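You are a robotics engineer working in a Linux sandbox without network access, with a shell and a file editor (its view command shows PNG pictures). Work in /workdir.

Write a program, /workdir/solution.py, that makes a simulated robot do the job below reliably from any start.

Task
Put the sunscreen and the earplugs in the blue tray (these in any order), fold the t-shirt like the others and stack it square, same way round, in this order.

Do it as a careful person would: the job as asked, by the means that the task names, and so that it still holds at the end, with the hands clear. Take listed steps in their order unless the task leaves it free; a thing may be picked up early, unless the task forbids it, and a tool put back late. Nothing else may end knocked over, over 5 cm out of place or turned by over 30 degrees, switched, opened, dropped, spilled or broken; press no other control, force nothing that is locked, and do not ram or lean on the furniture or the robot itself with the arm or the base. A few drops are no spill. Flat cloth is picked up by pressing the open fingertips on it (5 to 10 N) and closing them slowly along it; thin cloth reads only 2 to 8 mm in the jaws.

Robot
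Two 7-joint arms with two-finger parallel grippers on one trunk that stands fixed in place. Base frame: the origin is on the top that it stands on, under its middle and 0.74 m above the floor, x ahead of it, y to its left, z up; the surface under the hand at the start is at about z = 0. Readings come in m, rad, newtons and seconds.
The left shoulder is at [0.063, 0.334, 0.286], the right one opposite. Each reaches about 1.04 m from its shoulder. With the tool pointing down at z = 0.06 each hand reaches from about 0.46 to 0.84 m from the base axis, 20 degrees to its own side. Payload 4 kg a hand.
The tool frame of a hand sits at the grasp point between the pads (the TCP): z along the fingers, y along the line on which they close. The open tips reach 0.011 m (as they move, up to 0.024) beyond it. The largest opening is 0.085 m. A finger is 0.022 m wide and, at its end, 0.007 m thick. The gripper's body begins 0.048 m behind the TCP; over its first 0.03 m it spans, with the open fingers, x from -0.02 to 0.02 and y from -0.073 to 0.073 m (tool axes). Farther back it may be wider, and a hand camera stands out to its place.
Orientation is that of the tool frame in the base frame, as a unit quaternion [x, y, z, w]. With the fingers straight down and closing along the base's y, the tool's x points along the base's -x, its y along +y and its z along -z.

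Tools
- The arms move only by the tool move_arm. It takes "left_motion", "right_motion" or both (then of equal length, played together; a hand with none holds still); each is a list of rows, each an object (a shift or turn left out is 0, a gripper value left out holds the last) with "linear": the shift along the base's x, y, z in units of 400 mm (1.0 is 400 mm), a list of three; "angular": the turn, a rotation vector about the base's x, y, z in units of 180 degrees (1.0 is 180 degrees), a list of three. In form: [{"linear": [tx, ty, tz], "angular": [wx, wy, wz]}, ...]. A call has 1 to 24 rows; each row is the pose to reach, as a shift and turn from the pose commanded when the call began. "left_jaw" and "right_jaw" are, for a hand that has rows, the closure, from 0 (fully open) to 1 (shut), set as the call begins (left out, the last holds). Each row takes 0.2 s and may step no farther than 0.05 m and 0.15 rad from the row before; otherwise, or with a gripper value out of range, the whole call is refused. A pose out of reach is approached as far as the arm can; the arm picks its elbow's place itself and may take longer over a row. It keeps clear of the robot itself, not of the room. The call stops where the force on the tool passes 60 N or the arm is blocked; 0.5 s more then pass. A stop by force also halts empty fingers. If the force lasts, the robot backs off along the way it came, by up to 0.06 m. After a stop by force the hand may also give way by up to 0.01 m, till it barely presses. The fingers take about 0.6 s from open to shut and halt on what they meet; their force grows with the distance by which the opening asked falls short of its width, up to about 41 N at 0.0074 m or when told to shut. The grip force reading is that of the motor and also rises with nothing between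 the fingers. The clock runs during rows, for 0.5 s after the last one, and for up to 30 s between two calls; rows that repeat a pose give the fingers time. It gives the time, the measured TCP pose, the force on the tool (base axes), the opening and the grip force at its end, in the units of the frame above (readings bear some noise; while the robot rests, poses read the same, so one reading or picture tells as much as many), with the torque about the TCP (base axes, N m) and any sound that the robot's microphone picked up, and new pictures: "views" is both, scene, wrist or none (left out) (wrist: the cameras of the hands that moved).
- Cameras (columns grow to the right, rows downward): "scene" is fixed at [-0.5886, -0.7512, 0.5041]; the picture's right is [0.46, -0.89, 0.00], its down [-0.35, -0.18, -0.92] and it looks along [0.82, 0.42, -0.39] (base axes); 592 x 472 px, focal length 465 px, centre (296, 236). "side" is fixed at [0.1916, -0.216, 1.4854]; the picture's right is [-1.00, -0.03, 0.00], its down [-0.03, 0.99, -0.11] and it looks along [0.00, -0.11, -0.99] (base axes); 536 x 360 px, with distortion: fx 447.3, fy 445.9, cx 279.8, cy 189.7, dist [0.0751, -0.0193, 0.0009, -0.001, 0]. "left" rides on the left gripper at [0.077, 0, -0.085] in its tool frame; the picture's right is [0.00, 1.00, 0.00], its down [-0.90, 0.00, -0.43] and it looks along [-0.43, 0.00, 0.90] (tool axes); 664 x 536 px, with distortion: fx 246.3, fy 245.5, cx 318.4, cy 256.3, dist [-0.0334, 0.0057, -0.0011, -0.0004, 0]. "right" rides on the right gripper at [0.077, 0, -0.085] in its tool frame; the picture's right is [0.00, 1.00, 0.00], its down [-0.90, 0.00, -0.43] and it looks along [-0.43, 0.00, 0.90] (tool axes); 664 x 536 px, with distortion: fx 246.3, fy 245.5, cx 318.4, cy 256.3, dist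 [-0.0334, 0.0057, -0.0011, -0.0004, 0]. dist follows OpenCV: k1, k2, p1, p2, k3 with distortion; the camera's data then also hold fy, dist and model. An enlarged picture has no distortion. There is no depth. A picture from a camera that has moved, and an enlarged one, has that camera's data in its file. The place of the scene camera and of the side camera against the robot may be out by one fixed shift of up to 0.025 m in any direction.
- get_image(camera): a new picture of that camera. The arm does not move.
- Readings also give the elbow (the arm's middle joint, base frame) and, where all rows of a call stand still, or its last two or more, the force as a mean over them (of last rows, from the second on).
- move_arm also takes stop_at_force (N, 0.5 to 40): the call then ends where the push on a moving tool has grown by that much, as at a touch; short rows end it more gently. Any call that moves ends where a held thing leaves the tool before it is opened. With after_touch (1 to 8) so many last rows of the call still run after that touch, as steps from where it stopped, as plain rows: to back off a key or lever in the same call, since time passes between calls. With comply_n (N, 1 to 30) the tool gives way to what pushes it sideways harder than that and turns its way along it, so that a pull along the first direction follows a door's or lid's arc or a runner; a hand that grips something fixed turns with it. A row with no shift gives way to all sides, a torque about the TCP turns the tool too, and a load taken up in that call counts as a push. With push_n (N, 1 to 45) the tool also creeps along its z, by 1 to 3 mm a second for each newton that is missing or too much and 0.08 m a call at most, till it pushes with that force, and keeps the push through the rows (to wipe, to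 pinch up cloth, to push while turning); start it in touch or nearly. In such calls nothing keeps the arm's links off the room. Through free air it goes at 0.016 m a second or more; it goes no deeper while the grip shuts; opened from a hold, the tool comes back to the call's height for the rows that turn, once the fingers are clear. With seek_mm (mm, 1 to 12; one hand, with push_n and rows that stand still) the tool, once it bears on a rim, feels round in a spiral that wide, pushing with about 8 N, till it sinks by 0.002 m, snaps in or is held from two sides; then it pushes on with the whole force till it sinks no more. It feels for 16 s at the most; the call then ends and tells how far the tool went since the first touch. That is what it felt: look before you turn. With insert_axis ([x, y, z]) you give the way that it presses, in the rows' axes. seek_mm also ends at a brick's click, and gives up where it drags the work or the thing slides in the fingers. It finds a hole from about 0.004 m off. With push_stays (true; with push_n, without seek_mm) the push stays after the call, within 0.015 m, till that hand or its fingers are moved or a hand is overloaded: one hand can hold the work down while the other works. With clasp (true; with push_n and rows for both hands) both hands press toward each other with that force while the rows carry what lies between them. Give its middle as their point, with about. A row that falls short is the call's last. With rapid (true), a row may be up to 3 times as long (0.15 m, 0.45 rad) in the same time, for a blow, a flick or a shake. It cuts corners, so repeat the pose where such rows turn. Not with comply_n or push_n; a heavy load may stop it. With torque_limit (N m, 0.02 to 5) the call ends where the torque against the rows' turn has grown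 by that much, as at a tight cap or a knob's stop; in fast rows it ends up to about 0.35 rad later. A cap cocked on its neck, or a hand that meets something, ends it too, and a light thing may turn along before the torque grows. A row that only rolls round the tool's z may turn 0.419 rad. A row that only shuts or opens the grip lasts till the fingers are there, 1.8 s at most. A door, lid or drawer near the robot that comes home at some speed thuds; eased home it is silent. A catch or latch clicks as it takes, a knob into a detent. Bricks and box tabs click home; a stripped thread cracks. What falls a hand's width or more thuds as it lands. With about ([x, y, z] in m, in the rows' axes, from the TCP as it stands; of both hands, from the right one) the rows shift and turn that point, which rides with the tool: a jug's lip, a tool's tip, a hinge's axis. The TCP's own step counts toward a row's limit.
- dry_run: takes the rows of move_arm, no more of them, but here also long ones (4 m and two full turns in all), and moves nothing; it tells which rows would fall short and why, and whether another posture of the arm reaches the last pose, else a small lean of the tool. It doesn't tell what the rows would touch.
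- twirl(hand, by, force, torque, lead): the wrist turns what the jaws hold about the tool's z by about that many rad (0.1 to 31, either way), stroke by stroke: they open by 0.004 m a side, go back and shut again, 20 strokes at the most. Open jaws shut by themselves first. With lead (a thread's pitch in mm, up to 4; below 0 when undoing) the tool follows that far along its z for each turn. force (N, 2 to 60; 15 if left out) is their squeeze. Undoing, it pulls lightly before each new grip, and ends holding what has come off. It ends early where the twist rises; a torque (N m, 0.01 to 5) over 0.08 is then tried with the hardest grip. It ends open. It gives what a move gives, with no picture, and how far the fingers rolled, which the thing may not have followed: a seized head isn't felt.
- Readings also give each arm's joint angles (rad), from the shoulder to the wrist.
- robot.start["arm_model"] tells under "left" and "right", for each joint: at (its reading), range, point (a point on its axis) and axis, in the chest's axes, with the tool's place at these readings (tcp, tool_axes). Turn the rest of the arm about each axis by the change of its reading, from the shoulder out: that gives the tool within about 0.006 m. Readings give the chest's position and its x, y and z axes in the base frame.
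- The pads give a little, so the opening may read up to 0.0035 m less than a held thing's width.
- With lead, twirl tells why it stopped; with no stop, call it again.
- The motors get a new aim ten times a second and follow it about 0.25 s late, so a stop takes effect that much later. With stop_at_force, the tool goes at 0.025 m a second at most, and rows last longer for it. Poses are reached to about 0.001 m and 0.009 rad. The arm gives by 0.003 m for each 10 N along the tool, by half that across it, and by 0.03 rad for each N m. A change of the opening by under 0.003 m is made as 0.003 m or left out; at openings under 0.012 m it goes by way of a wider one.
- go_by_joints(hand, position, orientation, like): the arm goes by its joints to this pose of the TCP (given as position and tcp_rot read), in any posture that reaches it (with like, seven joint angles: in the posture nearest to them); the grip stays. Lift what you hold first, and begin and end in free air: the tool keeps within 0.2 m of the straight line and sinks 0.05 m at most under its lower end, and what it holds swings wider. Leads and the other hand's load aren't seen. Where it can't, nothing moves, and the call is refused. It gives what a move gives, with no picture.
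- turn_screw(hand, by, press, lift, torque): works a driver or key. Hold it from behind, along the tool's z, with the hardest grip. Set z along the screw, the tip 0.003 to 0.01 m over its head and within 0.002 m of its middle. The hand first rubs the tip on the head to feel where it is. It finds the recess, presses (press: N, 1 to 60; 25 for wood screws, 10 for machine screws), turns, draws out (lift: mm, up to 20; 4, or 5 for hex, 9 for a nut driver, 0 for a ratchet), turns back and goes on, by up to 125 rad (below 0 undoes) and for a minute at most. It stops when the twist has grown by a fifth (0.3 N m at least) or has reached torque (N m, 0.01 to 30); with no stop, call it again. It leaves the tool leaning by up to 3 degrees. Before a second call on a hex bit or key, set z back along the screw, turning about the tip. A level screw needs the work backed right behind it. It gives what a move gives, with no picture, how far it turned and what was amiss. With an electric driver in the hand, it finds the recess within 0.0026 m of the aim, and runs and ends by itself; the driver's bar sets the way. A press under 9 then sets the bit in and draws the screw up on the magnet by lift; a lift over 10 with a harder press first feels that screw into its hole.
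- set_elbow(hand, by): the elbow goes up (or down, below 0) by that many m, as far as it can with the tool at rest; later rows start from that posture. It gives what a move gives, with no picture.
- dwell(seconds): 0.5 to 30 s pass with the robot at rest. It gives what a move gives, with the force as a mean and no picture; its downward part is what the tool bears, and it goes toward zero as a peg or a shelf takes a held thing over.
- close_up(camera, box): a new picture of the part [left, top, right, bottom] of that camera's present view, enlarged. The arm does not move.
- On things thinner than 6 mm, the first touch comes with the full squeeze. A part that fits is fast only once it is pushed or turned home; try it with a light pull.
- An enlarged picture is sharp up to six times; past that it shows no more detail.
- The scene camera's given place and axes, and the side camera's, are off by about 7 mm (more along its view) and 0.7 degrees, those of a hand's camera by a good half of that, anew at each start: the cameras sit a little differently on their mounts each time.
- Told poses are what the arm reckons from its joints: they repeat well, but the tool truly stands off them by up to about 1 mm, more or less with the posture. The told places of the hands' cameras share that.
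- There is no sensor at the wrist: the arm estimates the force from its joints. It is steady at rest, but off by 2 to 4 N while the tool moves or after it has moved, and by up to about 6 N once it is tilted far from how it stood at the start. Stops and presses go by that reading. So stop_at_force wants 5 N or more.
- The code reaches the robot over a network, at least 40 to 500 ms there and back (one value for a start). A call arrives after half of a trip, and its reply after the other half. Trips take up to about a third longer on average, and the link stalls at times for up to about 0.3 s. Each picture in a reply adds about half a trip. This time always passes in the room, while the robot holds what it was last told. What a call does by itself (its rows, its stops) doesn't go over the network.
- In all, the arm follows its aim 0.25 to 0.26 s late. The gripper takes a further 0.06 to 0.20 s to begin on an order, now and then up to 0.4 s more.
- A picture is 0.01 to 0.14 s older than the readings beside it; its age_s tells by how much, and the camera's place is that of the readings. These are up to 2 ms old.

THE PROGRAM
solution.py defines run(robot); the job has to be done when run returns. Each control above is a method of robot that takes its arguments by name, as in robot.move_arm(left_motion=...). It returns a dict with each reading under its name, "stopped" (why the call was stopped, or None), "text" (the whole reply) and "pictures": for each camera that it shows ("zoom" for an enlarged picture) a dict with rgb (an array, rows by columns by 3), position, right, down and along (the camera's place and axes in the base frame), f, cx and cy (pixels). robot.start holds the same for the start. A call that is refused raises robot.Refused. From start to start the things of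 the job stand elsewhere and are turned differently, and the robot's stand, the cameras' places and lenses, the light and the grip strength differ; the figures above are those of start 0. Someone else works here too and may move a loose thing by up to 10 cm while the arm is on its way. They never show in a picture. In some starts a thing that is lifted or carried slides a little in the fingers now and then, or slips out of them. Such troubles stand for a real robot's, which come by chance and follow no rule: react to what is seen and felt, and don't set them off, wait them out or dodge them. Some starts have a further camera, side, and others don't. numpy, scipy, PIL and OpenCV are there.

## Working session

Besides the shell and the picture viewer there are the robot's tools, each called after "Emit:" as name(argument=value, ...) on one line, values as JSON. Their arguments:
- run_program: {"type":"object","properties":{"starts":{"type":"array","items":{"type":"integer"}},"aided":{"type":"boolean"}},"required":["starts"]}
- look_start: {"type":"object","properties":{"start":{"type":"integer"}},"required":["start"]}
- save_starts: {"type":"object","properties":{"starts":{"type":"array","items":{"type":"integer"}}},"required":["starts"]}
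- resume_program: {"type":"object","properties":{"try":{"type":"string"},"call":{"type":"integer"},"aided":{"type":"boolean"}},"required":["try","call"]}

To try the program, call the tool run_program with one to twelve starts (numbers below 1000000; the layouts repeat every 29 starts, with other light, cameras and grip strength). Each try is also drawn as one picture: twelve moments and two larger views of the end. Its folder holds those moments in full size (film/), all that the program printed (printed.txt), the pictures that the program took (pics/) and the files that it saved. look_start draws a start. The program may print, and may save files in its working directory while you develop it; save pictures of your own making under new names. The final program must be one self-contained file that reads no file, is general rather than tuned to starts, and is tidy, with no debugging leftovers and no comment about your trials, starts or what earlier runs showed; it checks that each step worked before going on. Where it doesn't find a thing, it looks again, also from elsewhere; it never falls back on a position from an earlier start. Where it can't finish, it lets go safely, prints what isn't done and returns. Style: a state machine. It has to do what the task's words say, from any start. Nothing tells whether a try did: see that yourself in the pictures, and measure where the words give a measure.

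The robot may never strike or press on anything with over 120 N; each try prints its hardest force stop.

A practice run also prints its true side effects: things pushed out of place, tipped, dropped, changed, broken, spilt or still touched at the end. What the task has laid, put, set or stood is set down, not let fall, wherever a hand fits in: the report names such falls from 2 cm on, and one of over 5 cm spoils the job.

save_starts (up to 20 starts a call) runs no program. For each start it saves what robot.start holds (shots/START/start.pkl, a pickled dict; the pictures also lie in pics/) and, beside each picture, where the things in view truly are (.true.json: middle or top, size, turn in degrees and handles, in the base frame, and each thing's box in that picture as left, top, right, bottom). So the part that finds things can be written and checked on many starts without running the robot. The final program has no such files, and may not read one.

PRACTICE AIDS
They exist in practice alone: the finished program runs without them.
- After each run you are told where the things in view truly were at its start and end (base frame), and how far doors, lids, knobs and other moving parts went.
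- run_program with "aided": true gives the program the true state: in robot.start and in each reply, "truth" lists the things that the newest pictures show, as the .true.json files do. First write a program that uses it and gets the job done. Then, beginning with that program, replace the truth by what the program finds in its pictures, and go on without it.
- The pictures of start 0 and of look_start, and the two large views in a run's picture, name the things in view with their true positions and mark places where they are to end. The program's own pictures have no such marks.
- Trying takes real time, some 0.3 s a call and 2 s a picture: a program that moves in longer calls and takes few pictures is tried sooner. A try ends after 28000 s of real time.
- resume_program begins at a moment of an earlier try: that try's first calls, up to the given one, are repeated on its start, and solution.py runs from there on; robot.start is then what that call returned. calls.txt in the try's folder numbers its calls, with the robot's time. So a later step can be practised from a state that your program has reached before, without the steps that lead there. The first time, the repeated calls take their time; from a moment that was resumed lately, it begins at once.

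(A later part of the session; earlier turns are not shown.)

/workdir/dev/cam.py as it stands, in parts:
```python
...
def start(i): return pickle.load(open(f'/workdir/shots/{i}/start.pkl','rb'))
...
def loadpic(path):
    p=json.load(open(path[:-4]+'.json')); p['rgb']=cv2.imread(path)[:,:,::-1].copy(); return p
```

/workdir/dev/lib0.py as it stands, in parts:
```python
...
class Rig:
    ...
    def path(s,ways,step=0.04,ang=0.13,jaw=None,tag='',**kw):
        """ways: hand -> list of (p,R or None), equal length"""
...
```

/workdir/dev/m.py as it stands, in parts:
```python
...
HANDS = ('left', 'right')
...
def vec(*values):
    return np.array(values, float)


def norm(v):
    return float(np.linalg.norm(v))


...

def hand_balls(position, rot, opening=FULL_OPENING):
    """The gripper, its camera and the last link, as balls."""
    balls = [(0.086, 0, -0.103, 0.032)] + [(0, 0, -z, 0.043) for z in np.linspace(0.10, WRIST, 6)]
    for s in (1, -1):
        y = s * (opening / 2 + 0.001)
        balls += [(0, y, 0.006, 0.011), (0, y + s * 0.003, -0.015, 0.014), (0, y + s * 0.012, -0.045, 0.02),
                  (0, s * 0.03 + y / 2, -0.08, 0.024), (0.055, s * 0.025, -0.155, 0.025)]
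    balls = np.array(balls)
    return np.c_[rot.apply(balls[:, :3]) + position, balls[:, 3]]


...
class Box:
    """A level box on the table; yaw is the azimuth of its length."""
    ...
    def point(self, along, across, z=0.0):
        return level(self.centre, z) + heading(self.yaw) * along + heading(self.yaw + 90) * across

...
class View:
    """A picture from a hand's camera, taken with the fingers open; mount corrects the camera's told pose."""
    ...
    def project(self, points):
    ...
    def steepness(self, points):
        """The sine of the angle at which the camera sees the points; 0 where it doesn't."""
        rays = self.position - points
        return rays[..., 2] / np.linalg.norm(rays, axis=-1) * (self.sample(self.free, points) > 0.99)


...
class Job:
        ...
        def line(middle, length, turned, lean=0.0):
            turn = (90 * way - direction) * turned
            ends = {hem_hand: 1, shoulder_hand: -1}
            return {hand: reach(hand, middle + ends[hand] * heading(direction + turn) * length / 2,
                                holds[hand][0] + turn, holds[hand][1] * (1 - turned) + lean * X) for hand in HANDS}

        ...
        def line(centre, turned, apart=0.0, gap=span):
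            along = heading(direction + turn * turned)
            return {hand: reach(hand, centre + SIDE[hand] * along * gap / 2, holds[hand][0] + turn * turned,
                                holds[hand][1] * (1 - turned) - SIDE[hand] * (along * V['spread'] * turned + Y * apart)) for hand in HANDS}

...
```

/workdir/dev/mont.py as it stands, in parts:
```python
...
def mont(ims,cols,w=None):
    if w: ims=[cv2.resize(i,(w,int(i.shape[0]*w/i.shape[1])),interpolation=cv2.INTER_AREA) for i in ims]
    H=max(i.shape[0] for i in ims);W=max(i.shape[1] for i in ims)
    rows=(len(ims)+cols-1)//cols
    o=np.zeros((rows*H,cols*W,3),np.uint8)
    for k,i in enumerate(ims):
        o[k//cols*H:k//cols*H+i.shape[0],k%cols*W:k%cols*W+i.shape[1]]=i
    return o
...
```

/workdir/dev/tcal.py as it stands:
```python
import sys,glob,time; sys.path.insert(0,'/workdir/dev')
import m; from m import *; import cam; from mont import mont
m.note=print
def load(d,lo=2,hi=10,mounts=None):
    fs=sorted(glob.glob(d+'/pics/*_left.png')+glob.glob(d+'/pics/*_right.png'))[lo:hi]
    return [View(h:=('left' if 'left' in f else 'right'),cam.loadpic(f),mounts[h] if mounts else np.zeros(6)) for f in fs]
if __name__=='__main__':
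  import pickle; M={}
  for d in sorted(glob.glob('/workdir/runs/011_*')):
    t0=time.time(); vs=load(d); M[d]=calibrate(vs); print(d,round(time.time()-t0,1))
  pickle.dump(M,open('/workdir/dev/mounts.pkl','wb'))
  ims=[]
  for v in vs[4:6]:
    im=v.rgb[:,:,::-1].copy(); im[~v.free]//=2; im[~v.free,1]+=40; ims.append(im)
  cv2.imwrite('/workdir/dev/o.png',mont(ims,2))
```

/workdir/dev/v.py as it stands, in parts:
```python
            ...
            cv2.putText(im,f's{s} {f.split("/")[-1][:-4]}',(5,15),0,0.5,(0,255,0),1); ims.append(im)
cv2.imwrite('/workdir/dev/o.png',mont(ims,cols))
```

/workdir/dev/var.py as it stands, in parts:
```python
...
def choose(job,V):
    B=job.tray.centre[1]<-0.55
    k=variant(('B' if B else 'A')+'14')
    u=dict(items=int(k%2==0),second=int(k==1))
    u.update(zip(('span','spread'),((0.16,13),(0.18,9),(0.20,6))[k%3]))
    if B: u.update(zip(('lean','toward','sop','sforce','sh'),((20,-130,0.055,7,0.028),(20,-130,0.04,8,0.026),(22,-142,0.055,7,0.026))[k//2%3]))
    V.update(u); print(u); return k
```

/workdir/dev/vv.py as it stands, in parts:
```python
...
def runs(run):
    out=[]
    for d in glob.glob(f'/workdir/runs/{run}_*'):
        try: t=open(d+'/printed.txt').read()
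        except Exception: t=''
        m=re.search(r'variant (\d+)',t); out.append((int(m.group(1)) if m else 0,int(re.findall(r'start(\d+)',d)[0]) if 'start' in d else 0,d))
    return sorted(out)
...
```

```bash
cd /workdir/dev; sed -i 's/second=int(k==1)/second=int(k==2)/' var.py; cat var.py
```

```text
from dbg import variant
def choose(job,V):
    B=job.tray.centre[1]<-0.55
    k=variant(('B' if B else 'A')+'14')
    u=dict(items=int(k%2==0),second=int(k==2))
    u.update(zip(('span','spread'),((0.16,13),(0.18,9),(0.20,6))[k%3]))
    if B: u.update(zip(('lean','toward','sop','sforce','sh'),((20,-130,0.055,7,0.028),(20,-130,0.04,8,0.026),(22,-142,0.055,7,0.026))[k//2%3]))
    V.update(u); print(u); return k
```

Emit:
run_program(starts=[23,10,18,2,20,6,0,7,8,11,25,17], aided=true)

```text
start 23: the program ran to its end; ended at 293 s after 158 calls; force stops 0; side effects: tee pile was pushed out of place; picture: runs/014_start23/film.png
truly, at the start (base frame, m): sunscreen middle [0.008, 0.213, 0.056], turned 94.0 degrees; blue tray top [0.44, -0.33, 0.004], turned 90.0 degrees; earplugs middle [0.233, -0.234, 0.023], turned 128.0 degrees; orange t-shirt middle [0.434, 0.14, 0.011], its own corners (two of the hem, then the upper outer ends) [[0.662, -0.144, 0.002], [0.64, 0.333, 0.001], [0.32, 0.507, 0.009], [0.351, -0.182, 0.001]], the middle of its top edge [0.238, 0.174, 0.002], 65% lying open; blue tray middle [0.44, -0.33, 0.02], turned 90.0 degrees
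truly, at the end (base frame, m): sunscreen middle [0.384, -0.354, 0.06], turned -11.0 degrees; blue tray top [0.44, -0.33, 0.004], turned 90.0 degrees; earplugs middle [0.496, -0.328, 0.027], turned 98.0 degrees; orange t-shirt middle [0.201, 0.418, 0.045], its own corners (two of the hem, then the upper outer ends) [[0.238, 0.397, 0.037], [0.198, 0.481, 0.001], [0.187, 0.518, 0.002], [0.207, 0.43, 0.027]], the middle of its top edge [0.223, 0.375, 0.002], 12% lying open; folded orange t-shirt middle [0.408, 0.508, 0.029], turned 93.0 degrees
variant 4 wall 02:20:56
{'items': 1, 'second': 0, 'span': 0.18, 'spread': 9}
pinch 5.0 [3.5, 4.0]
held [3.5, 4.0]
strip [0.692 0.287]
pushed [ 0.004 -0.006  0.   ] 1.5
pinch 8.4 [6.7, 6.4]
Trouble: a move ended early: out of reach.
Trouble: the t-shirt does not lie in a strip.
Not done: the t-shirt is not folded and stacked; the pile is not back in its place.

start 10: the program ran to its end; ended at 385 s after 171 calls; force stops 0; side effects: tee pile was pushed out of place; picture: runs/014_start10/film.png
truly, at the start (base frame, m): sunscreen middle [0.027, 0.188, 0.056], turned 127.0 degrees; blue tray top [0.44, -0.33, 0.004], turned 90.0 degrees; earplugs middle [0.173, -0.218, 0.023], turned 42.0 degrees; orange t-shirt middle [0.396, 0.137, 0.011], its own corners (two of the hem, then the upper outer ends) [[0.625, -0.146, 0.002], [0.601, 0.331, 0.001], [0.281, 0.504, 0.009], [0.314, -0.185, 0.001]], the middle of its top edge [0.199, 0.171, 0.002], 65% lying open; blue tray middle [0.44, -0.33, 0.02], turned 90.0 degrees
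truly, at the end (base frame, m): sunscreen middle [0.383, -0.354, 0.06], turned 37.0 degrees; blue tray top [0.44, -0.33, 0.004], turned 90.0 degrees; earplugs middle [0.494, -0.33, 0.027], turned -4.0 degrees; orange t-shirt middle [0.296, 0.316, 0.039], its own corners (two of the hem, then the upper outer ends) [[0.351, 0.299, 0.008], [0.343, 0.398, 0.044], [0.266, 0.377, 0.002], [0.319, 0.295, 0.025]], the middle of its top edge [0.319, 0.257, 0.002], 13% lying open; folded orange t-shirt middle [0.436, 0.509, 0.029], turned 92.0 degrees
variant 2 wall 02:20:55
{'items': 1, 'second': 1, 'span': 0.2, 'spread': 6}
pinch 5.5 [3.6, 3.6]
held [3.2, 3.2]
strip [0.693 0.275]
pushed [ 0.006 -0.006  0.   ] 1.0
pinch 8.9 [6.9, 6.0]
Trouble: a move ended early: out of reach.
Trouble: the t-shirt does not lie in a strip.
Not done: the t-shirt is not folded and stacked; the pile is not back in its place.

start 18: the program ran to its end; ended at 177 s after 98 calls; force stops 0; side effects: none; picture: runs/014_start18/film.png
truly, at the start (base frame, m): sunscreen middle [0.153, 0.155, 0.056], turned 80.0 degrees; blue tray top [0.44, -0.33, 0.004], turned 90.0 degrees; earplugs middle [0.081, 0.061, 0.023], turned -14.0 degrees; orange t-shirt middle [0.404, 0.13, 0.011], its own corners (two of the hem, then the upper outer ends) [[0.638, -0.149, 0.002], [0.606, 0.328, 0.001], [0.282, 0.495, 0.009], [0.328, -0.194, 0.001]], the middle of its top edge [0.207, 0.16, 0.002], 65% lying open; blue tray middle [0.44, -0.33, 0.02], turned 90.0 degrees
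truly, at the end (base frame, m): sunscreen middle [0.387, -0.354, 0.06], turned 5.0 degrees; blue tray top [0.44, -0.33, 0.004], turned 90.0 degrees; earplugs middle [0.496, -0.33, 0.027], turned -90.0 degrees; orange t-shirt middle [0.488, 0.082, 0.007], its own corners (two of the hem, then the upper outer ends) [[0.545, 0.443, 0.007], [0.456, 0.431, 0.001], [0.53, -0.08, 0.003], [0.434, -0.086, 0.005]], the middle of its top edge [0.485, -0.224, 0.002], 53% lying open
variant 0 wall 02:20:22
{'items': 1, 'second': 0, 'span': 0.16, 'spread': 13}
pinch 7.1 [6.4, 3.2]
held [3.6, 3.2]
strip [1.171 0.276]
Trouble: the sides of the t-shirt are not folded in.
Not done: the t-shirt is not folded and stacked.

start 2: the program ran to its end; ended at 195 s after 74 calls; force stops 0; side effects: none; picture: runs/014_start2/film.png
truly, at the start (base frame, m): sunscreen middle [0.059, -0.099, 0.056], turned 32.0 degrees; blue tray top [0.44, -0.43, 0.004], turned 90.0 degrees; earplugs middle [0.181, -0.278, 0.023], turned 151.0 degrees; orange t-shirt middle [0.433, 0.035, 0.011], its own corners (two of the hem, then the upper outer ends) [[0.665, -0.246, 0.002], [0.637, 0.231, 0.001], [0.315, 0.401, 0.009], [0.354, -0.288, 0.001]], the middle of its top edge [0.236, 0.067, 0.002], 65% lying open; blue tray middle [0.44, -0.43, 0.02], turned 90.0 degrees; padlock middle [0.08, -0.17, 0.008], turned -93.0 degrees
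truly, at the end (base frame, m): sunscreen middle [0.059, -0.099, 0.056], turned 32.0 degrees; blue tray top [0.44, -0.43, 0.004], turned 90.0 degrees; earplugs middle [0.181, -0.278, 0.023], turned 151.0 degrees; orange t-shirt middle [0.488, 0.644, 0.054], its own corners (two of the hem, then the upper outer ends) [[0.393, 0.516, 0.041], [0.364, 0.707, 0.043], [0.375, 0.648, 0.05], [0.406, 0.595, 0.052]], the middle of its top edge [0.296, 0.618, 0.041], 31% lying open; blue tray middle [0.44, -0.43, 0.02], turned 90.0 degrees; folded orange t-shirt middle [0.471, 0.631, 0.029], turned 98.0 degrees
variant 5 wall 02:21:00
{'items': 0, 'second': 0, 'span': 0.2, 'spread': 6}
pinch 6.1 [4.5, 4.8]
held [3.9, 3.6]
strip [0.691 0.296]
pushed [ 0.01  -0.004  0.   ] 2.0
pinch 9.3 [8.1, 6.3]
held [8.4, 6.0]
stack (array([-0.006,  0.006]), np.float64(-0.5)) [0.343 0.306 0.068]
pushed [-0.018  0.014  0.   ] -0.5
Not done: the sunscreen is not in the tray; the earplugs is not in the tray.

start 20: the program ran to its end; ended at 198 s after 96 calls; force stops 0; side effects: tee pile was pushed out of place; picture: runs/014_start20/film.png
truly, at the start (base frame, m): sunscreen middle [0.04, 0.106, 0.056], turned 115.0 degrees; blue tray top [0.44, -0.33, 0.004], turned 90.0 degrees; earplugs middle [0.01, -0.218, 0.023], turned -114.0 degrees; orange t-shirt middle [0.415, 0.121, 0.011], its own corners (two of the hem, then the upper outer ends) [[0.664, -0.144, 0.002], [0.604, 0.329, 0.001], [0.272, 0.478, 0.009], [0.357, -0.207, 0.001]], the middle of its top edge [0.216, 0.139, 0.002], 66% lying open; blue tray middle [0.44, -0.33, 0.02], turned 90.0 degrees
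truly, at the end (base frame, m): sunscreen middle [0.04, 0.106, 0.056], turned 115.0 degrees; blue tray top [0.44, -0.33, 0.004], turned 90.0 degrees; earplugs middle [0.01, -0.218, 0.023], turned -114.0 degrees; orange t-shirt middle [0.211, 0.403, 0.055], its own corners (two of the hem, then the upper outer ends) [[0.235, 0.393, 0.021], [0.2, 0.496, 0.016], [0.193, 0.476, 0.002], [0.192, 0.42, 0.054]], the middle of its top edge [0.219, 0.39, 0.002], 13% lying open; folded orange t-shirt middle [0.399, 0.508, 0.029], turned 91.0 degrees
variant 3 wall 02:20:56
{'items': 0, 'second': 0, 'span': 0.16, 'spread': 13}
pinch 5.2 [4.2, 4.2]
held [4.2, 4.2]
strip [0.692 0.276]
pushed [0.002 0.002 0.   ] 3.0
pinch 9.3 [6.8, 6.1]
Trouble: a move ended early: out of reach.
Trouble: the t-shirt does not lie in a strip.
Not done: the sunscreen is not in the tray; the earplugs is not in the tray; the t-shirt is not folded and stacked; the pile is not back in its place.

start 6: the program ran to its end; ended at 187 s after 78 calls; force stops 0; side effects: none; picture: runs/014_start6/film.png
truly, at the start (base frame, m): sunscreen middle [0.088, 0.222, 0.056], turned -18.0 degrees; blue tray top [0.44, -0.43, 0.004], turned 90.0 degrees; earplugs middle [0.112, -0.066, 0.023], turned 114.0 degrees; orange t-shirt middle [0.441, 0.028, 0.011], its own corners (two of the hem, then the upper outer ends) [[0.672, -0.252, 0.002], [0.643, 0.225, 0.001], [0.321, 0.394, 0.009], [0.362, -0.295, 0.001]], the middle of its top edge [0.243, 0.06, 0.002], 65% lying open; blue tray middle [0.44, -0.43, 0.02], turned 90.0 degrees
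truly, at the end (base frame, m): sunscreen middle [0.088, 0.222, 0.056], turned -18.0 degrees; blue tray top [0.44, -0.43, 0.004], turned 90.0 degrees; earplugs middle [0.112, -0.066, 0.023], turned 114.0 degrees; orange t-shirt middle [0.381, 0.613, 0.052], its own corners (two of the hem, then the upper outer ends) [[0.284, 0.462, 0.046], [0.261, 0.695, 0.043], [0.264, 0.606, 0.047], [0.295, 0.572, 0.052]], the middle of its top edge [0.192, 0.611, 0.041], 32% lying open; blue tray middle [0.44, -0.43, 0.02], turned 90.0 degrees; folded orange t-shirt middle [0.369, 0.611, 0.029], turned 94.0 degrees; folded orange t-shirt middle [0.374, 0.617, 0.01], turned 91.0 degrees
variant 1 wall 02:20:25
{'items': 0, 'second': 0, 'span': 0.18, 'spread': 9}
pinch 5.3 [4.5, 0.0]
pinch 8.4 [4.5, 3.6]
held [4.5, 3.6]
strip [0.699 0.294]
pushed [ 0.    -0.004  0.   ] 0.5
pinch 9.0 [7.5, 6.9]
held [8.4, 6.0]
stack (array([-0.008,  0.01 ]), np.float64(0.5)) [0.347 0.32  0.064]
pushed [-0.018  0.005  0.   ] 0.5
Not done: the sunscreen is not in the tray; the earplugs is not in the tray.

start 0: the program ran to its end; ended at 194 s after 82 calls; force stops 0; side effects: none; picture: runs/014_start0/film.png
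truly, at the start (base frame, m): sunscreen middle [0.085, -0.174, 0.056], turned 50.0 degrees; blue tray top [0.44, -0.73, 0.004], turned 90.0 degrees; earplugs middle [0.081, -0.612, 0.023], turned 139.0 degrees; orange t-shirt middle [0.414, -0.278, 0.011], its own corners (two of the hem, then the upper outer ends) [[0.64, -0.563, 0.002], [0.62, -0.086, 0.001], [0.301, 0.089, 0.009], [0.329, -0.6, 0.001]], the middle of its top edge [0.217, -0.243, 0.002], 65% lying open; blue tray middle [0.44, -0.73, 0.02], turned 90.0 degrees; folded orange t-shirt middle [0.365, 0.308, 0.029], turned 92.0 degrees
truly, at the end (base frame, m): sunscreen middle [0.085, -0.174, 0.056], turned 50.0 degrees; blue tray top [0.44, -0.73, 0.004], turned 90.0 degrees; earplugs middle [0.081, -0.612, 0.023], turned 139.0 degrees; orange t-shirt middle [0.374, 0.309, 0.054], its own corners (two of the hem, then the upper outer ends) [[0.301, 0.237, 0.048], [0.331, 0.351, 0.049], [0.263, 0.368, 0.049], [0.257, 0.273, 0.048]], the middle of its top edge [0.157, 0.316, 0.046], 33% lying open; folded orange t-shirt middle [0.366, 0.308, 0.029], turned 92.0 degrees; blue tray middle [0.44, -0.73, 0.02], turned 90.0 degrees; padlock middle [0.08, -0.47, 0.008], turned -93.0 degrees; folded orange t-shirt middle [0.37, 0.314, 0.01], turned 90.0 degrees
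variant 3 wall 02:20:23
{'items': 0, 'second': 0, 'span': 0.16, 'spread': 13, 'lean': 20, 'toward': -130, 'sop': 0.04, 'sforce': 8, 'sh': 0.026}
pinch 8.2 [2.9, 4.3]
pinch 10.6 [3.6, 4.3]
held [3.6, 4.0]
strip [0.677 0.31 ]
pinch 8.0 [6.1, 7.9]
held [5.0, 7.6]
Trouble: a move ended early: out of reach.
stack (array([-0.026,  0.005]), np.float64(1.5)) [0.374 0.3   0.07 ]
Not done: the sunscreen is not in the tray; the earplugs is not in the tray.

start 7: the program ran to its end; ended at 270 s after 155 calls; force stops 0; side effects: none; picture: runs/014_start7/film.png
truly, at the start (base frame, m): sunscreen middle [0.125, -0.085, 0.056], turned 172.0 degrees; blue tray top [0.44, -0.68, 0.004], turned 90.0 degrees; earplugs middle [0.07, -0.534, 0.023], turned 156.0 degrees; orange t-shirt middle [0.417, -0.202, 0.011], its own corners (two of the hem, then the upper outer ends) [[0.656, -0.477, 0.002], [0.614, -0.001, 0.002], [0.288, 0.16, 0.009], [0.347, -0.528, 0.001]], the middle of its top edge [0.218, -0.176, 0.002], 66% lying open; folded orange t-shirt middle [0.377, 0.365, 0.029], turned 100.0 degrees
truly, at the end (base frame, m): sunscreen middle [0.386, -0.706, 0.06], turned 52.0 degrees; blue tray top [0.44, -0.68, 0.004], turned 90.0 degrees; earplugs middle [0.496, -0.681, 0.027], turned -130.0 degrees; orange t-shirt middle [0.396, 0.367, 0.051], its own corners (two of the hem, then the upper outer ends) [[0.316, 0.234, 0.046], [0.308, 0.436, 0.045], [0.273, 0.386, 0.041], [0.308, 0.327, 0.045]], the middle of its top edge [0.2, 0.33, 0.041], 32% lying open; folded orange t-shirt middle [0.379, 0.366, 0.029], turned 100.0 degrees; folded orange t-shirt middle [0.382, 0.372, 0.01], turned 97.0 degrees; blue tray middle [0.44, -0.68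, 0.02], turned 90.0 degrees; padlock middle [0.08, -0.42, 0.008], turned -93.0 degrees
variant 4 wall 02:20:51
{'items': 1, 'second': 0, 'span': 0.18, 'spread': 9, 'lean': 22, 'toward': -142, 'sop': 0.055, 'sforce': 7, 'sh': 0.026}
pinch 7.0 [4.0, 3.6]
held [3.6, 3.2]
strip [0.691 0.281]
pinch 8.8 [8.0, 6.4]
held [7.2, 4.4]
Trouble: a move ended early: out of reach.
stack (array([-0.014,  0.005]), np.float64(2.5)) [0.373 0.322 0.058]
Done.

start 8: the program ran to its end; ended at 136 s after 64 calls; force stops 0; side effects: none; picture: runs/014_start8/film.png
truly, at the start (base frame, m): sunscreen middle [0.04, -0.235, 0.056], turned -150.0 degrees; blue tray top [0.39, -0.68, 0.004], turned 90.0 degrees; earplugs middle [0.057, -0.75, 0.023], turned -5.0 degrees; orange t-shirt middle [0.367, -0.202, 0.011], its own corners (two of the hem, then the upper outer ends) [[0.606, -0.476, 0.002], [0.564, 0.0, 0.002], [0.237, 0.16, 0.009], [0.297, -0.528, 0.001]], the middle of its top edge [0.168, -0.176, 0.002], 66% lying open; blue tray middle [0.39, -0.68, 0.02], turned 90.0 degrees
truly, at the end (base frame, m): sunscreen middle [0.04, -0.235, 0.056], turned -150.0 degrees; blue tray top [0.39, -0.68, 0.004], turned 90.0 degrees; earplugs middle [0.057, -0.75, 0.023], turned -5.0 degrees; orange t-shirt middle [0.405, 0.389, 0.054], its own corners (two of the hem, then the upper outer ends) [[0.285, 0.282, 0.052], [0.321, 0.486, 0.047], [0.289, 0.481, 0.043], [0.3, 0.364, 0.04]], the middle of its top edge [0.213, 0.405, 0.041], 32% lying open; folded orange t-shirt middle [0.394, 0.384, 0.029], turned 87.0 degrees; folded orange t-shirt middle [0.399, 0.389, 0.01], turned 84.0 degrees
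variant 5 wall 02:20:55
{'items': 0, 'second': 0, 'span': 0.2, 'spread': 6, 'lean': 22, 'toward': -142, 'sop': 0.055, 'sforce': 7, 'sh': 0.026}
pinch 8.5 [3.6, 4.8]
held [3.6, 4.8]
strip [0.688 0.282]
pinch 9.9 [7.2, 5.5]
held [6.5, 5.3]
stack (array([-0.008,  0.012]), np.float64(0.5)) [0.351 0.315 0.07 ]
Not done: the sunscreen is not in the tray; the earplugs is not in the tray.

start 11: the program ran to its end; ended at 264 s after 152 calls; force stops 0; side effects: none; picture: runs/014_start11/film.png
truly, at the start (base frame, m): sunscreen middle [0.17, -0.387, 0.056], turned 78.0 degrees; blue tray top [0.44, -0.73, 0.004], turned 90.0 degrees; earplugs middle [0.107, -0.592, 0.023], turned -154.0 degrees; orange t-shirt middle [0.417, -0.252, 0.011], its own corners (two of the hem, then the upper outer ends) [[0.656, -0.526, 0.002], [0.614, -0.05, 0.002], [0.287, 0.11, 0.009], [0.347, -0.578, 0.001]], the middle of its top edge [0.218, -0.226, 0.002], 66% lying open; padlock middle [0.08, -0.47, 0.008], turned -93.0 degrees; folded orange t-shirt middle [0.438, 0.328, 0.029], turned 96.0 degrees; folded orange t-shirt middle [0.442, 0.334, 0.01], turned 93.0 degrees
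truly, at the end (base frame, m): sunscreen middle [0.384, -0.754, 0.06], turned 92.0 degrees; blue tray top [0.44, -0.73, 0.004], turned 90.0 degrees; earplugs middle [0.495, -0.73, 0.027], turned -94.0 degrees; orange t-shirt middle [0.449, 0.338, 0.053], its own corners (two of the hem, then the upper outer ends) [[0.358, 0.251, 0.041], [0.357, 0.357, 0.042], [0.33, 0.374, 0.04], [0.365, 0.298, 0.048]], the middle of its top edge [0.251, 0.325, 0.04], 31% lying open; folded orange t-shirt middle [0.438, 0.328, 0.029], turned 96.0 degrees; folded orange t-shirt middle [0.443, 0.334, 0.01], turned 93.0 degrees; blue tray middle [0.44, -0.73, 0.02], turned 90.0 degrees; padlock middle [0.08, -0.47, 0.008], turned -93.0 degrees
variant 0 wall 02:20:17
{'items': 1, 'second': 0, 'span': 0.16, 'spread': 13, 'lean': 20, 'toward': -130, 'sop': 0.055, 'sforce': 7, 'sh': 0.028}
pinch 7.3 [3.3, 4.8]
held [3.0, 3.3]
strip [0.689 0.293]
pinch 8.8 [6.3, 6.7]
held [5.9, 6.3]
Trouble: a move ended early: out of reach.
stack (array([-0.016,  0.026]), np.float64(1.0)) [0.341 0.3   0.066]
Done.

start 25: the program ran to its end; ended at 170 s after 93 calls; force stops 0; side effects: none; picture: runs/014_start25/film.png
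truly, at the start (base frame, m): sunscreen middle [0.072, -0.633, 0.056], turned -28.0 degrees; blue tray top [0.39, -0.78, 0.004], turned 90.0 degrees; earplugs middle [0.072, -0.723, 0.023], turned 24.0 degrees; orange t-shirt middle [0.375, -0.318, 0.011], its own corners (two of the hem, then the upper outer ends) [[0.613, -0.593, 0.002], [0.573, -0.117, 0.001], [0.246, 0.044, 0.009], [0.304, -0.644, 0.001]], the middle of its top edge [0.177, -0.292, 0.002], 65% lying open; blue tray middle [0.39, -0.78, 0.02], turned 90.0 degrees; folded orange t-shirt middle [0.338, 0.236, 0.029], turned 95.0 degrees; folded orange t-shirt middle [0.343, 0.242, 0.01], turned 92.0 degrees
truly, at the end (base frame, m): sunscreen middle [0.072, -0.633, 0.056], turned -28.0 degrees; blue tray top [0.39, -0.78, 0.004], turned 90.0 degrees; earplugs middle [0.072, -0.723, 0.023], turned 24.0 degrees; orange t-shirt middle [0.375, -0.318, 0.011], its own corners (two of the hem, then the upper outer ends) [[0.613, -0.593, 0.002], [0.573, -0.117, 0.001], [0.246, 0.044, 0.009], [0.304, -0.644, 0.001]], the middle of its top edge [0.177, -0.292, 0.002], 65% lying open; folded orange t-shirt middle [0.338, 0.236, 0.029], turned 95.0 degrees; folded orange t-shirt middle [0.343, 0.242, 0.01], turned 92.0 degrees; blue tray middle [0.39, -0.78, 0.02], turned 90.0 degrees; padlock middle [0.03, -0.52, 0.008], turned -93.0 degrees
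variant 1 wall 02:20:17
{'items': 0, 'second': 0, 'span': 0.18, 'spread': 9, 'lean': 20, 'toward': -130, 'sop': 0.055, 'sforce': 7, 'sh': 0.028}
Trouble: a move ended early: out of reach.
Trouble: a move ended early: out of reach.
Trouble: a move ended early: out of reach.
Trouble: folding the sides did not work in 3 tries.
Not done: the sunscreen is not in the tray; the earplugs is not in the tray; the t-shirt is not folded and stacked.

start 17: the program ran to its end; ended at 278 s after 160 calls; force stops 0; side effects: none; picture: runs/014_start17/film.png
truly, at the start (base frame, m): sunscreen middle [0.064, -0.125, 0.056], turned -117.0 degrees; blue tray top [0.44, -0.73, 0.004], turned 90.0 degrees; earplugs middle [0.107, -0.612, 0.023], turned -123.0 degrees; orange t-shirt middle [0.407, -0.26, 0.011], its own corners (two of the hem, then the upper outer ends) [[0.634, -0.545, 0.002], [0.614, -0.068, 0.001], [0.294, 0.107, 0.009], [0.323, -0.582, 0.001]], the middle of its top edge [0.211, -0.226, 0.002], 65% lying open; padlock middle [0.08, -0.47, 0.008], turned -93.0 degrees; folded orange t-shirt middle [0.449, 0.322, 0.029], turned 87.0 degrees
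truly, at the end (base frame, m): sunscreen middle [0.384, -0.755, 0.06], turned 127.0 degrees; blue tray top [0.44, -0.73, 0.004], turned 90.0 degrees; earplugs middle [0.498, -0.727, 0.027], turned -61.0 degrees; orange t-shirt middle [0.461, 0.327, 0.05], its own corners (two of the hem, then the upper outer ends) [[0.361, 0.197, 0.044], [0.416, 0.417, 0.048], [0.356, 0.389, 0.04], [0.361, 0.3, 0.044]], the middle of its top edge [0.258, 0.336, 0.028], 34% lying open; folded orange t-shirt middle [0.45, 0.322, 0.029], turned 87.0 degrees; folded orange t-shirt middle [0.455, 0.327, 0.01], turned 85.0 degrees; blue tray middle [0.44, -0.73, 0.02], turned 90.0 degrees; padlock middle [0.08, -0.47, 0.008], turned -93.0 degrees
variant 2 wall 02:20:23
{'items': 1, 'second': 1, 'span': 0.2, 'spread': 6, 'lean': 20, 'toward': -130, 'sop': 0.04, 'sforce': 8, 'sh': 0.026}
pinch 9.4 [2.1, 5.3]
pinch 14.1 [2.8, 4.8]
pinch 15.6 [4.8, 4.8]
held [3.7, 4.8]
strip [0.678 0.3  ]
pinch 8.5 [6.9, 7.6]
held [6.4, 8.0]
stack (array([-0.01 ,  0.014]), np.float64(-0.5)) [0.324 0.318 0.064]
Done.
```

```bash
cd /workdir/dev; cat > st.py <<'E'
import sys,glob,pickle,re; sys.path.insert(0,'/workdir/dev')
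import m; from m import *; from mont import mont
# usage: st.py run cols res [starts]   : stacks in the pile's frame, pile outline (green), +2.5 cm (red)
run,cols,res=sys.argv[1],int(sys.argv[2]),float(sys.argv[3]); ims=[]
fs=sorted(glob.glob(f'/workdir/runs/{run}_start*/stack*.pkl'))
for f in fs:
    s=re.findall(r'start(\d+)',f)[0]
    if len(sys.argv)>4 and s not in sys.argv[4:]: continue
    D=pickle.load(open(f,'rb')); v=View('left',D['pic'],D['mount']); p=Box(*D['pile'])
    a=np.arange(0.235,-0.235,-res); b=np.arange(0.19,-0.19,-res)
    P=p.point(a[:,None,None],b[None,:,None],0.047)
    im=cv2.remap(v.rgb[:,:,::-1].copy(),v.project(P),None,cv2.INTER_LINEAR)
    px=lambda al,ac:(int((0.19-ac)/res),int((0.235-al)/res))
    for sa in (1,-1):
        for sb in (1,-1):
            c=px(sa*p.length/2,sb*p.width/2)
            cv2.line(im,c,px(sa*(p.length/2-0.03),sb*p.width/2),(0,255,0),1); cv2.line(im,c,px(sa*p.length/2,sb*(p.width/2-0.03)),(0,255,0),1)
    t=open(f.rsplit('/',1)[0]+'/printed.txt').read(); sp=re.findall(r"'tag': '([^']*)'",t) or re.findall(r"'span': ([\d.]+)",t)
    cv2.putText(im,f's{s} {f[-5]} {sp[0] if sp else ""}',(4,14),0,0.5,(0,255,0),1); ims.append(im)
cv2.imwrite('/workdir/dev/o.png',mont(ims,cols))
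E
python st.py 014 4 0.00095; cd ../runs; for s in 23 10 20 0 7 25; do echo == $s; grep -B2 -m1 "TROUBLE" 014_start$s/log.txt | cut -c1-620; done
```

```text
== 23
[113 t=208.9 w=910] | l [0.39, 0.148, 0.454] F[2.8, 0.9, -1.4] o6.7 g20 | r [0.568, 0.15, 0.45] F[0.0, -0.1, -2.2] o6.4 g24 
[114 t=214.6 w=1023] | l [0.183, 0.587, 0.453] F[0.4, -5.6, -0.7] o6.4 g19 | r [0.204, 0.39, 0.448] F[2.0, 4.3, -2.3] o6.1 g23  right hand out of reach, approached as far as the arm can: row 20 (row 20: joint 7 at its end (1 is at the shoulder); short by 0.026 m and 0.052 rad)
      TROUBLE a move ended early: out of reach
== 10
[127 t=284.3 w=1140] | l [0.377, 0.148, 0.456] F[1.3, 0.5, -1.1] o6.9 g16 | r [0.576, 0.153, 0.453] F[-2.5, -1.9, 0.5] o5.2 g44 
[128 t=290.4 w=1237] | l [0.261, 0.494, 0.454] F[-1.0, -1.9, 0.1] o6.4 g15 | r [0.324, 0.295, 0.452] F[-0.5, 0.2, -0.5] o5.2 g44  right hand out of reach, approached as far as the arm can: row 15 (row 15: joint 7 at its end (1 is at the shoulder); short by 0.008 m and 0.035 rad)
      TROUBLE a move ended early: out of reach
== 20
[56 t=124.2 w=815] | l [0.403, 0.16, 0.456] F[4.2, 0.0, -1.8] o6.5 g17 | r [0.56, 0.156, 0.452] F[-4.5, 0.2, -2.1] o5.7 g30 
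[57 t=129.9 w=924] | l [0.19, 0.566, 0.454] F[2.7, -7.0, -0.8] o6.5 g16 | r [0.217, 0.389, 0.45] F[-2.8, 6.9, -2.2] o5.3 g28  right hand out of reach, approached as far as the arm can: row 19 (row 19: joint 7 at its end (1 is at the shoulder); short by 0.028 m and 0.07 rad)
      TROUBLE a move ended early: out of reach
== 0
[59 t=144.7 w=1323] | l [0.531, 0.388, 0.178] F[0.1, 1.5, 0.2] o52.9 g0 | r [0.527, 0.226, 0.17] F[1.6, -1.1, 0.3] o52.9 g0 
[60 t=148.3 w=1327] | l [0.472, 0.426, 0.272] F[0.0, 0.1, 0.3] o52.9 g0 | r [0.51, 0.034, 0.276] F[0.5, -0.4, -0.2] o52.9 g0  left hand out of reach, approached as far as the arm can: row 12 (row 12: joint 6, 7 at its end (1 is at the shoulder); short by 0.013 m and 0.175 rad)
      TROUBLE a move ended early: out of reach
== 7
[114 t=210.3 w=1180] | l [0.525, 0.484, 0.165] F[1.5, -1.3, -0.7] o52.8 g0 | r [0.553, 0.304, 0.169] F[-1.4, 1.0, 0.3] o53.2 g0 
[115 t=214.3 w=1185] | l [0.459, 0.508, 0.263] F[0.5, -0.5, -0.4] o52.8 g0 | r [0.521, 0.11, 0.273] F[-1.1, 0.8, -2.2] o53.2 g0  left hand out of reach, approached as far as the arm can: row 11 (row 11: joint 6, 7 at its end (1 is at the shoulder); short by 0.003 m and 0.052 rad)
      TROUBLE a move ended early: out of reach
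== 25
      {'right': (182.70294599140456, array([0., 0., 0.])), 'left': (232.18055262723794, array([-12.65244231, -16.3000033 ,   0.        ]))}
[23 t=49.5 w=89] | l [0.218, -0.431, 0.18] F[-0.3, -0.6, -2.5] o55.2 g0 | r [0.587, -0.493, 0.166] F[1.7, -2.3, 0.0] o52.1 g0  left hand out of reach, approached as far as the arm can: row 11 (row 11: the arm would meet the other arm; short by 0.012 m and 0.0 rad)
      TROUBLE a move ended early: out of reach
```

View /workdir/dev/o.png

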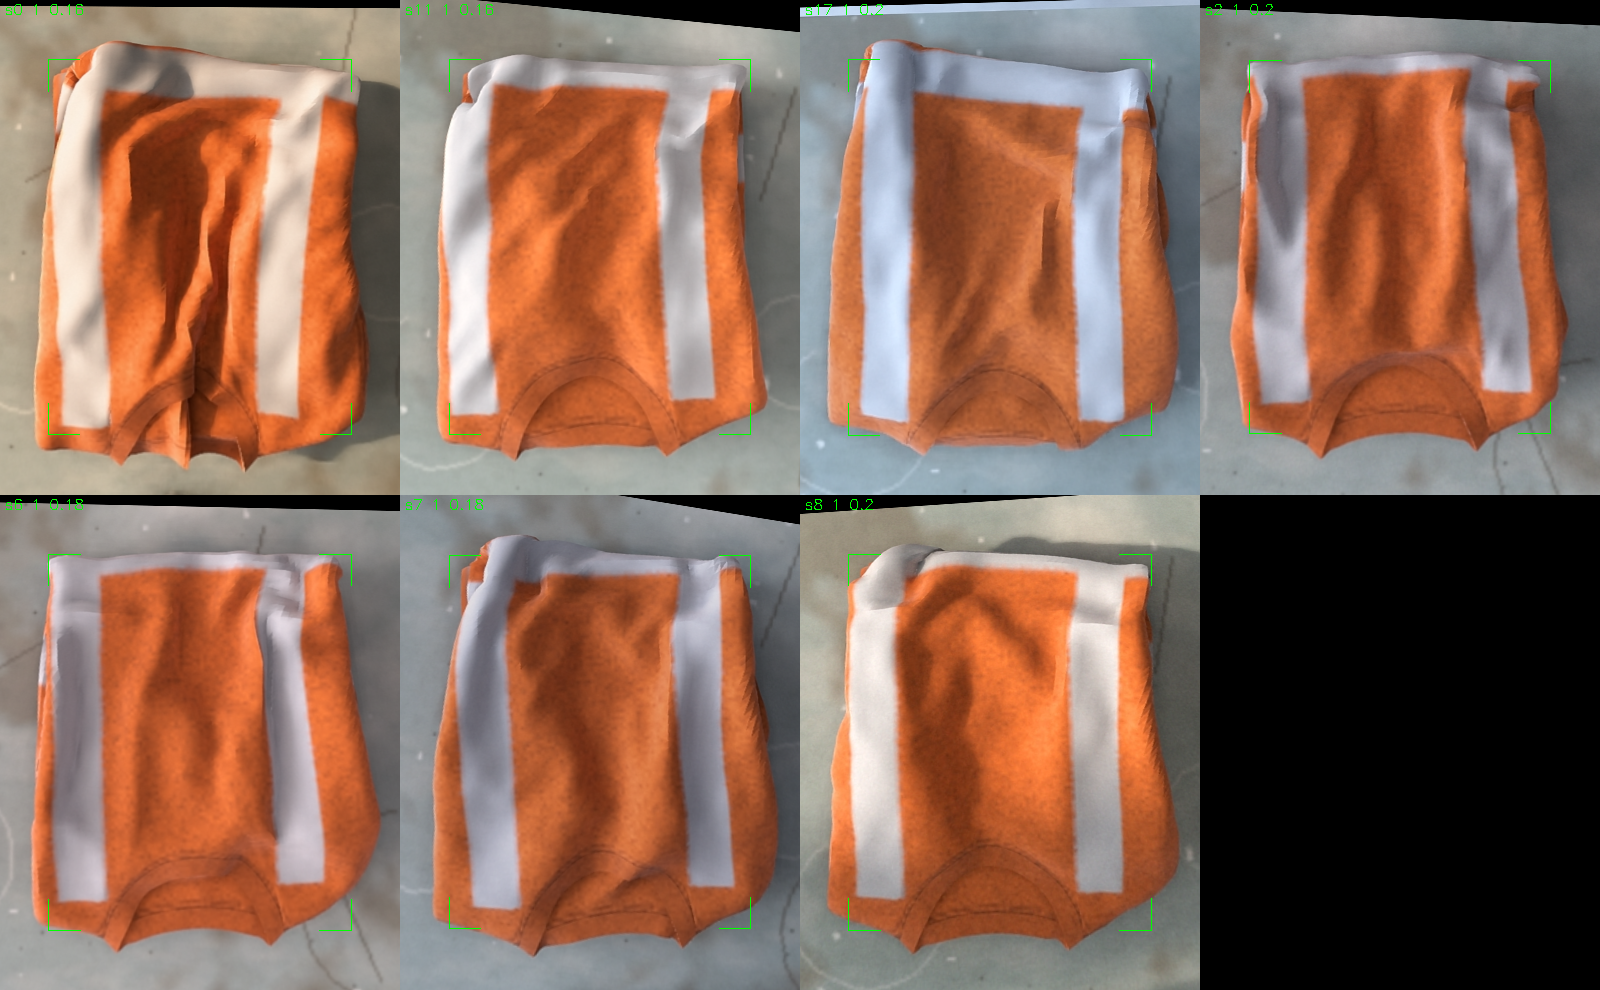

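```bash
cd /workdir/dev; cat > sp.py <<'E'
import sys,glob,pickle,re; sys.path.insert(0,'/workdir/dev')
import m; from m import *; from mont import mont; import cam
from tcal import load
m.note=lambda *a: None
# usage: sp.py run cols res [starts] : strips in their own frame
run,cols,res=sys.argv[1],int(sys.argv[2]),float(sys.argv[3]); ims=[]
for d in sorted(glob.glob(f'/workdir/runs/{run}_start*')):
    s=re.findall(r'start(\d+)',d)[0]
    if len(sys.argv)>4 and s not in sys.argv[4:]: continue
    log=open(d+'/log.txt').read()
    if 'STATE check_strip' not in log: continue
    g=re.search(r'calibrate .*\] (\[.*\])',log); guess=np.array(eval(g.group(1)))
    mounts=dict(zip(HANDS,(guess*np.tile([0.004]*3+[0.007]*3,2)).reshape(2,6)))
    part=log[log.index('STATE check_strip'):]
    l=re.search(r'\| l (\[[^\]]*\]).*\| r (\[[^\]]*\])',part); P={h:vec(*eval(l.group(i+1))) for i,h in enumerate(HANDS)}
    b=re.search(r'strip Box\(centre=array\((\[[^\]]*\])\), yaw=([-\d.]+), length=([\d.]+).*edges ([-\d.]+) ([-\d.]+) tips (.*)',part)
    box=Box(vec(*eval(b.group(1))),float(b.group(2)),float(b.group(3)),0,0); tips=eval(b.group(6)) or [-0.345,0]
    vs=[]
    for h in HANDS:
        c=[(norm(vec(*p['position'])-P[h]-vec(0.077,0,0.085)),i,p) for i,p in enumerate(cam.loadpic(f) for f in sorted(glob.glob(d+f'/pics/*_{h}.png')))]
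        c=[x for x in c if x[0]<min(y[0] for y in c)+0.002]
        vs.append(View(h,c[0][2],mounts[h]))
    a=np.arange(0.74,-0.03,-res); bb=np.arange(0.19,-0.19,-res)
    Q=box.point(a[:,None,None]+tips[0],bb[None,:,None]+tips[1],0.005)
    st=np.array([v.steepness(Q) for v in vs]); I=np.array([cv2.remap(v.rgb[:,:,::-1].copy(),v.project(Q),None,cv2.INTER_LINEAR) for v in vs])
    im=np.ascontiguousarray(np.take_along_axis(I,st.argmax(0)[None,:,:,None],0)[0])
    for sb in (1,-1): x=int((0.19-sb*0.143)/res); im[::4,x]=(0,255,0)
    im[int((0.74-0.38)/res),::4]=(0,255,0)
    t=open(d+'/printed.txt').read(); sp=re.findall(r"'tag': '([^']*)'",t)
    cv2.putText(im,f's{s} {sp[0] if sp else ""}',(4,14),0,0.5,(0,255,0),1); ims.append(im)
cv2.imwrite('/workdir/dev/o.png',mont(ims,cols))
E
python sp.py 014 6 0.00145
```

```text
(no output)
```

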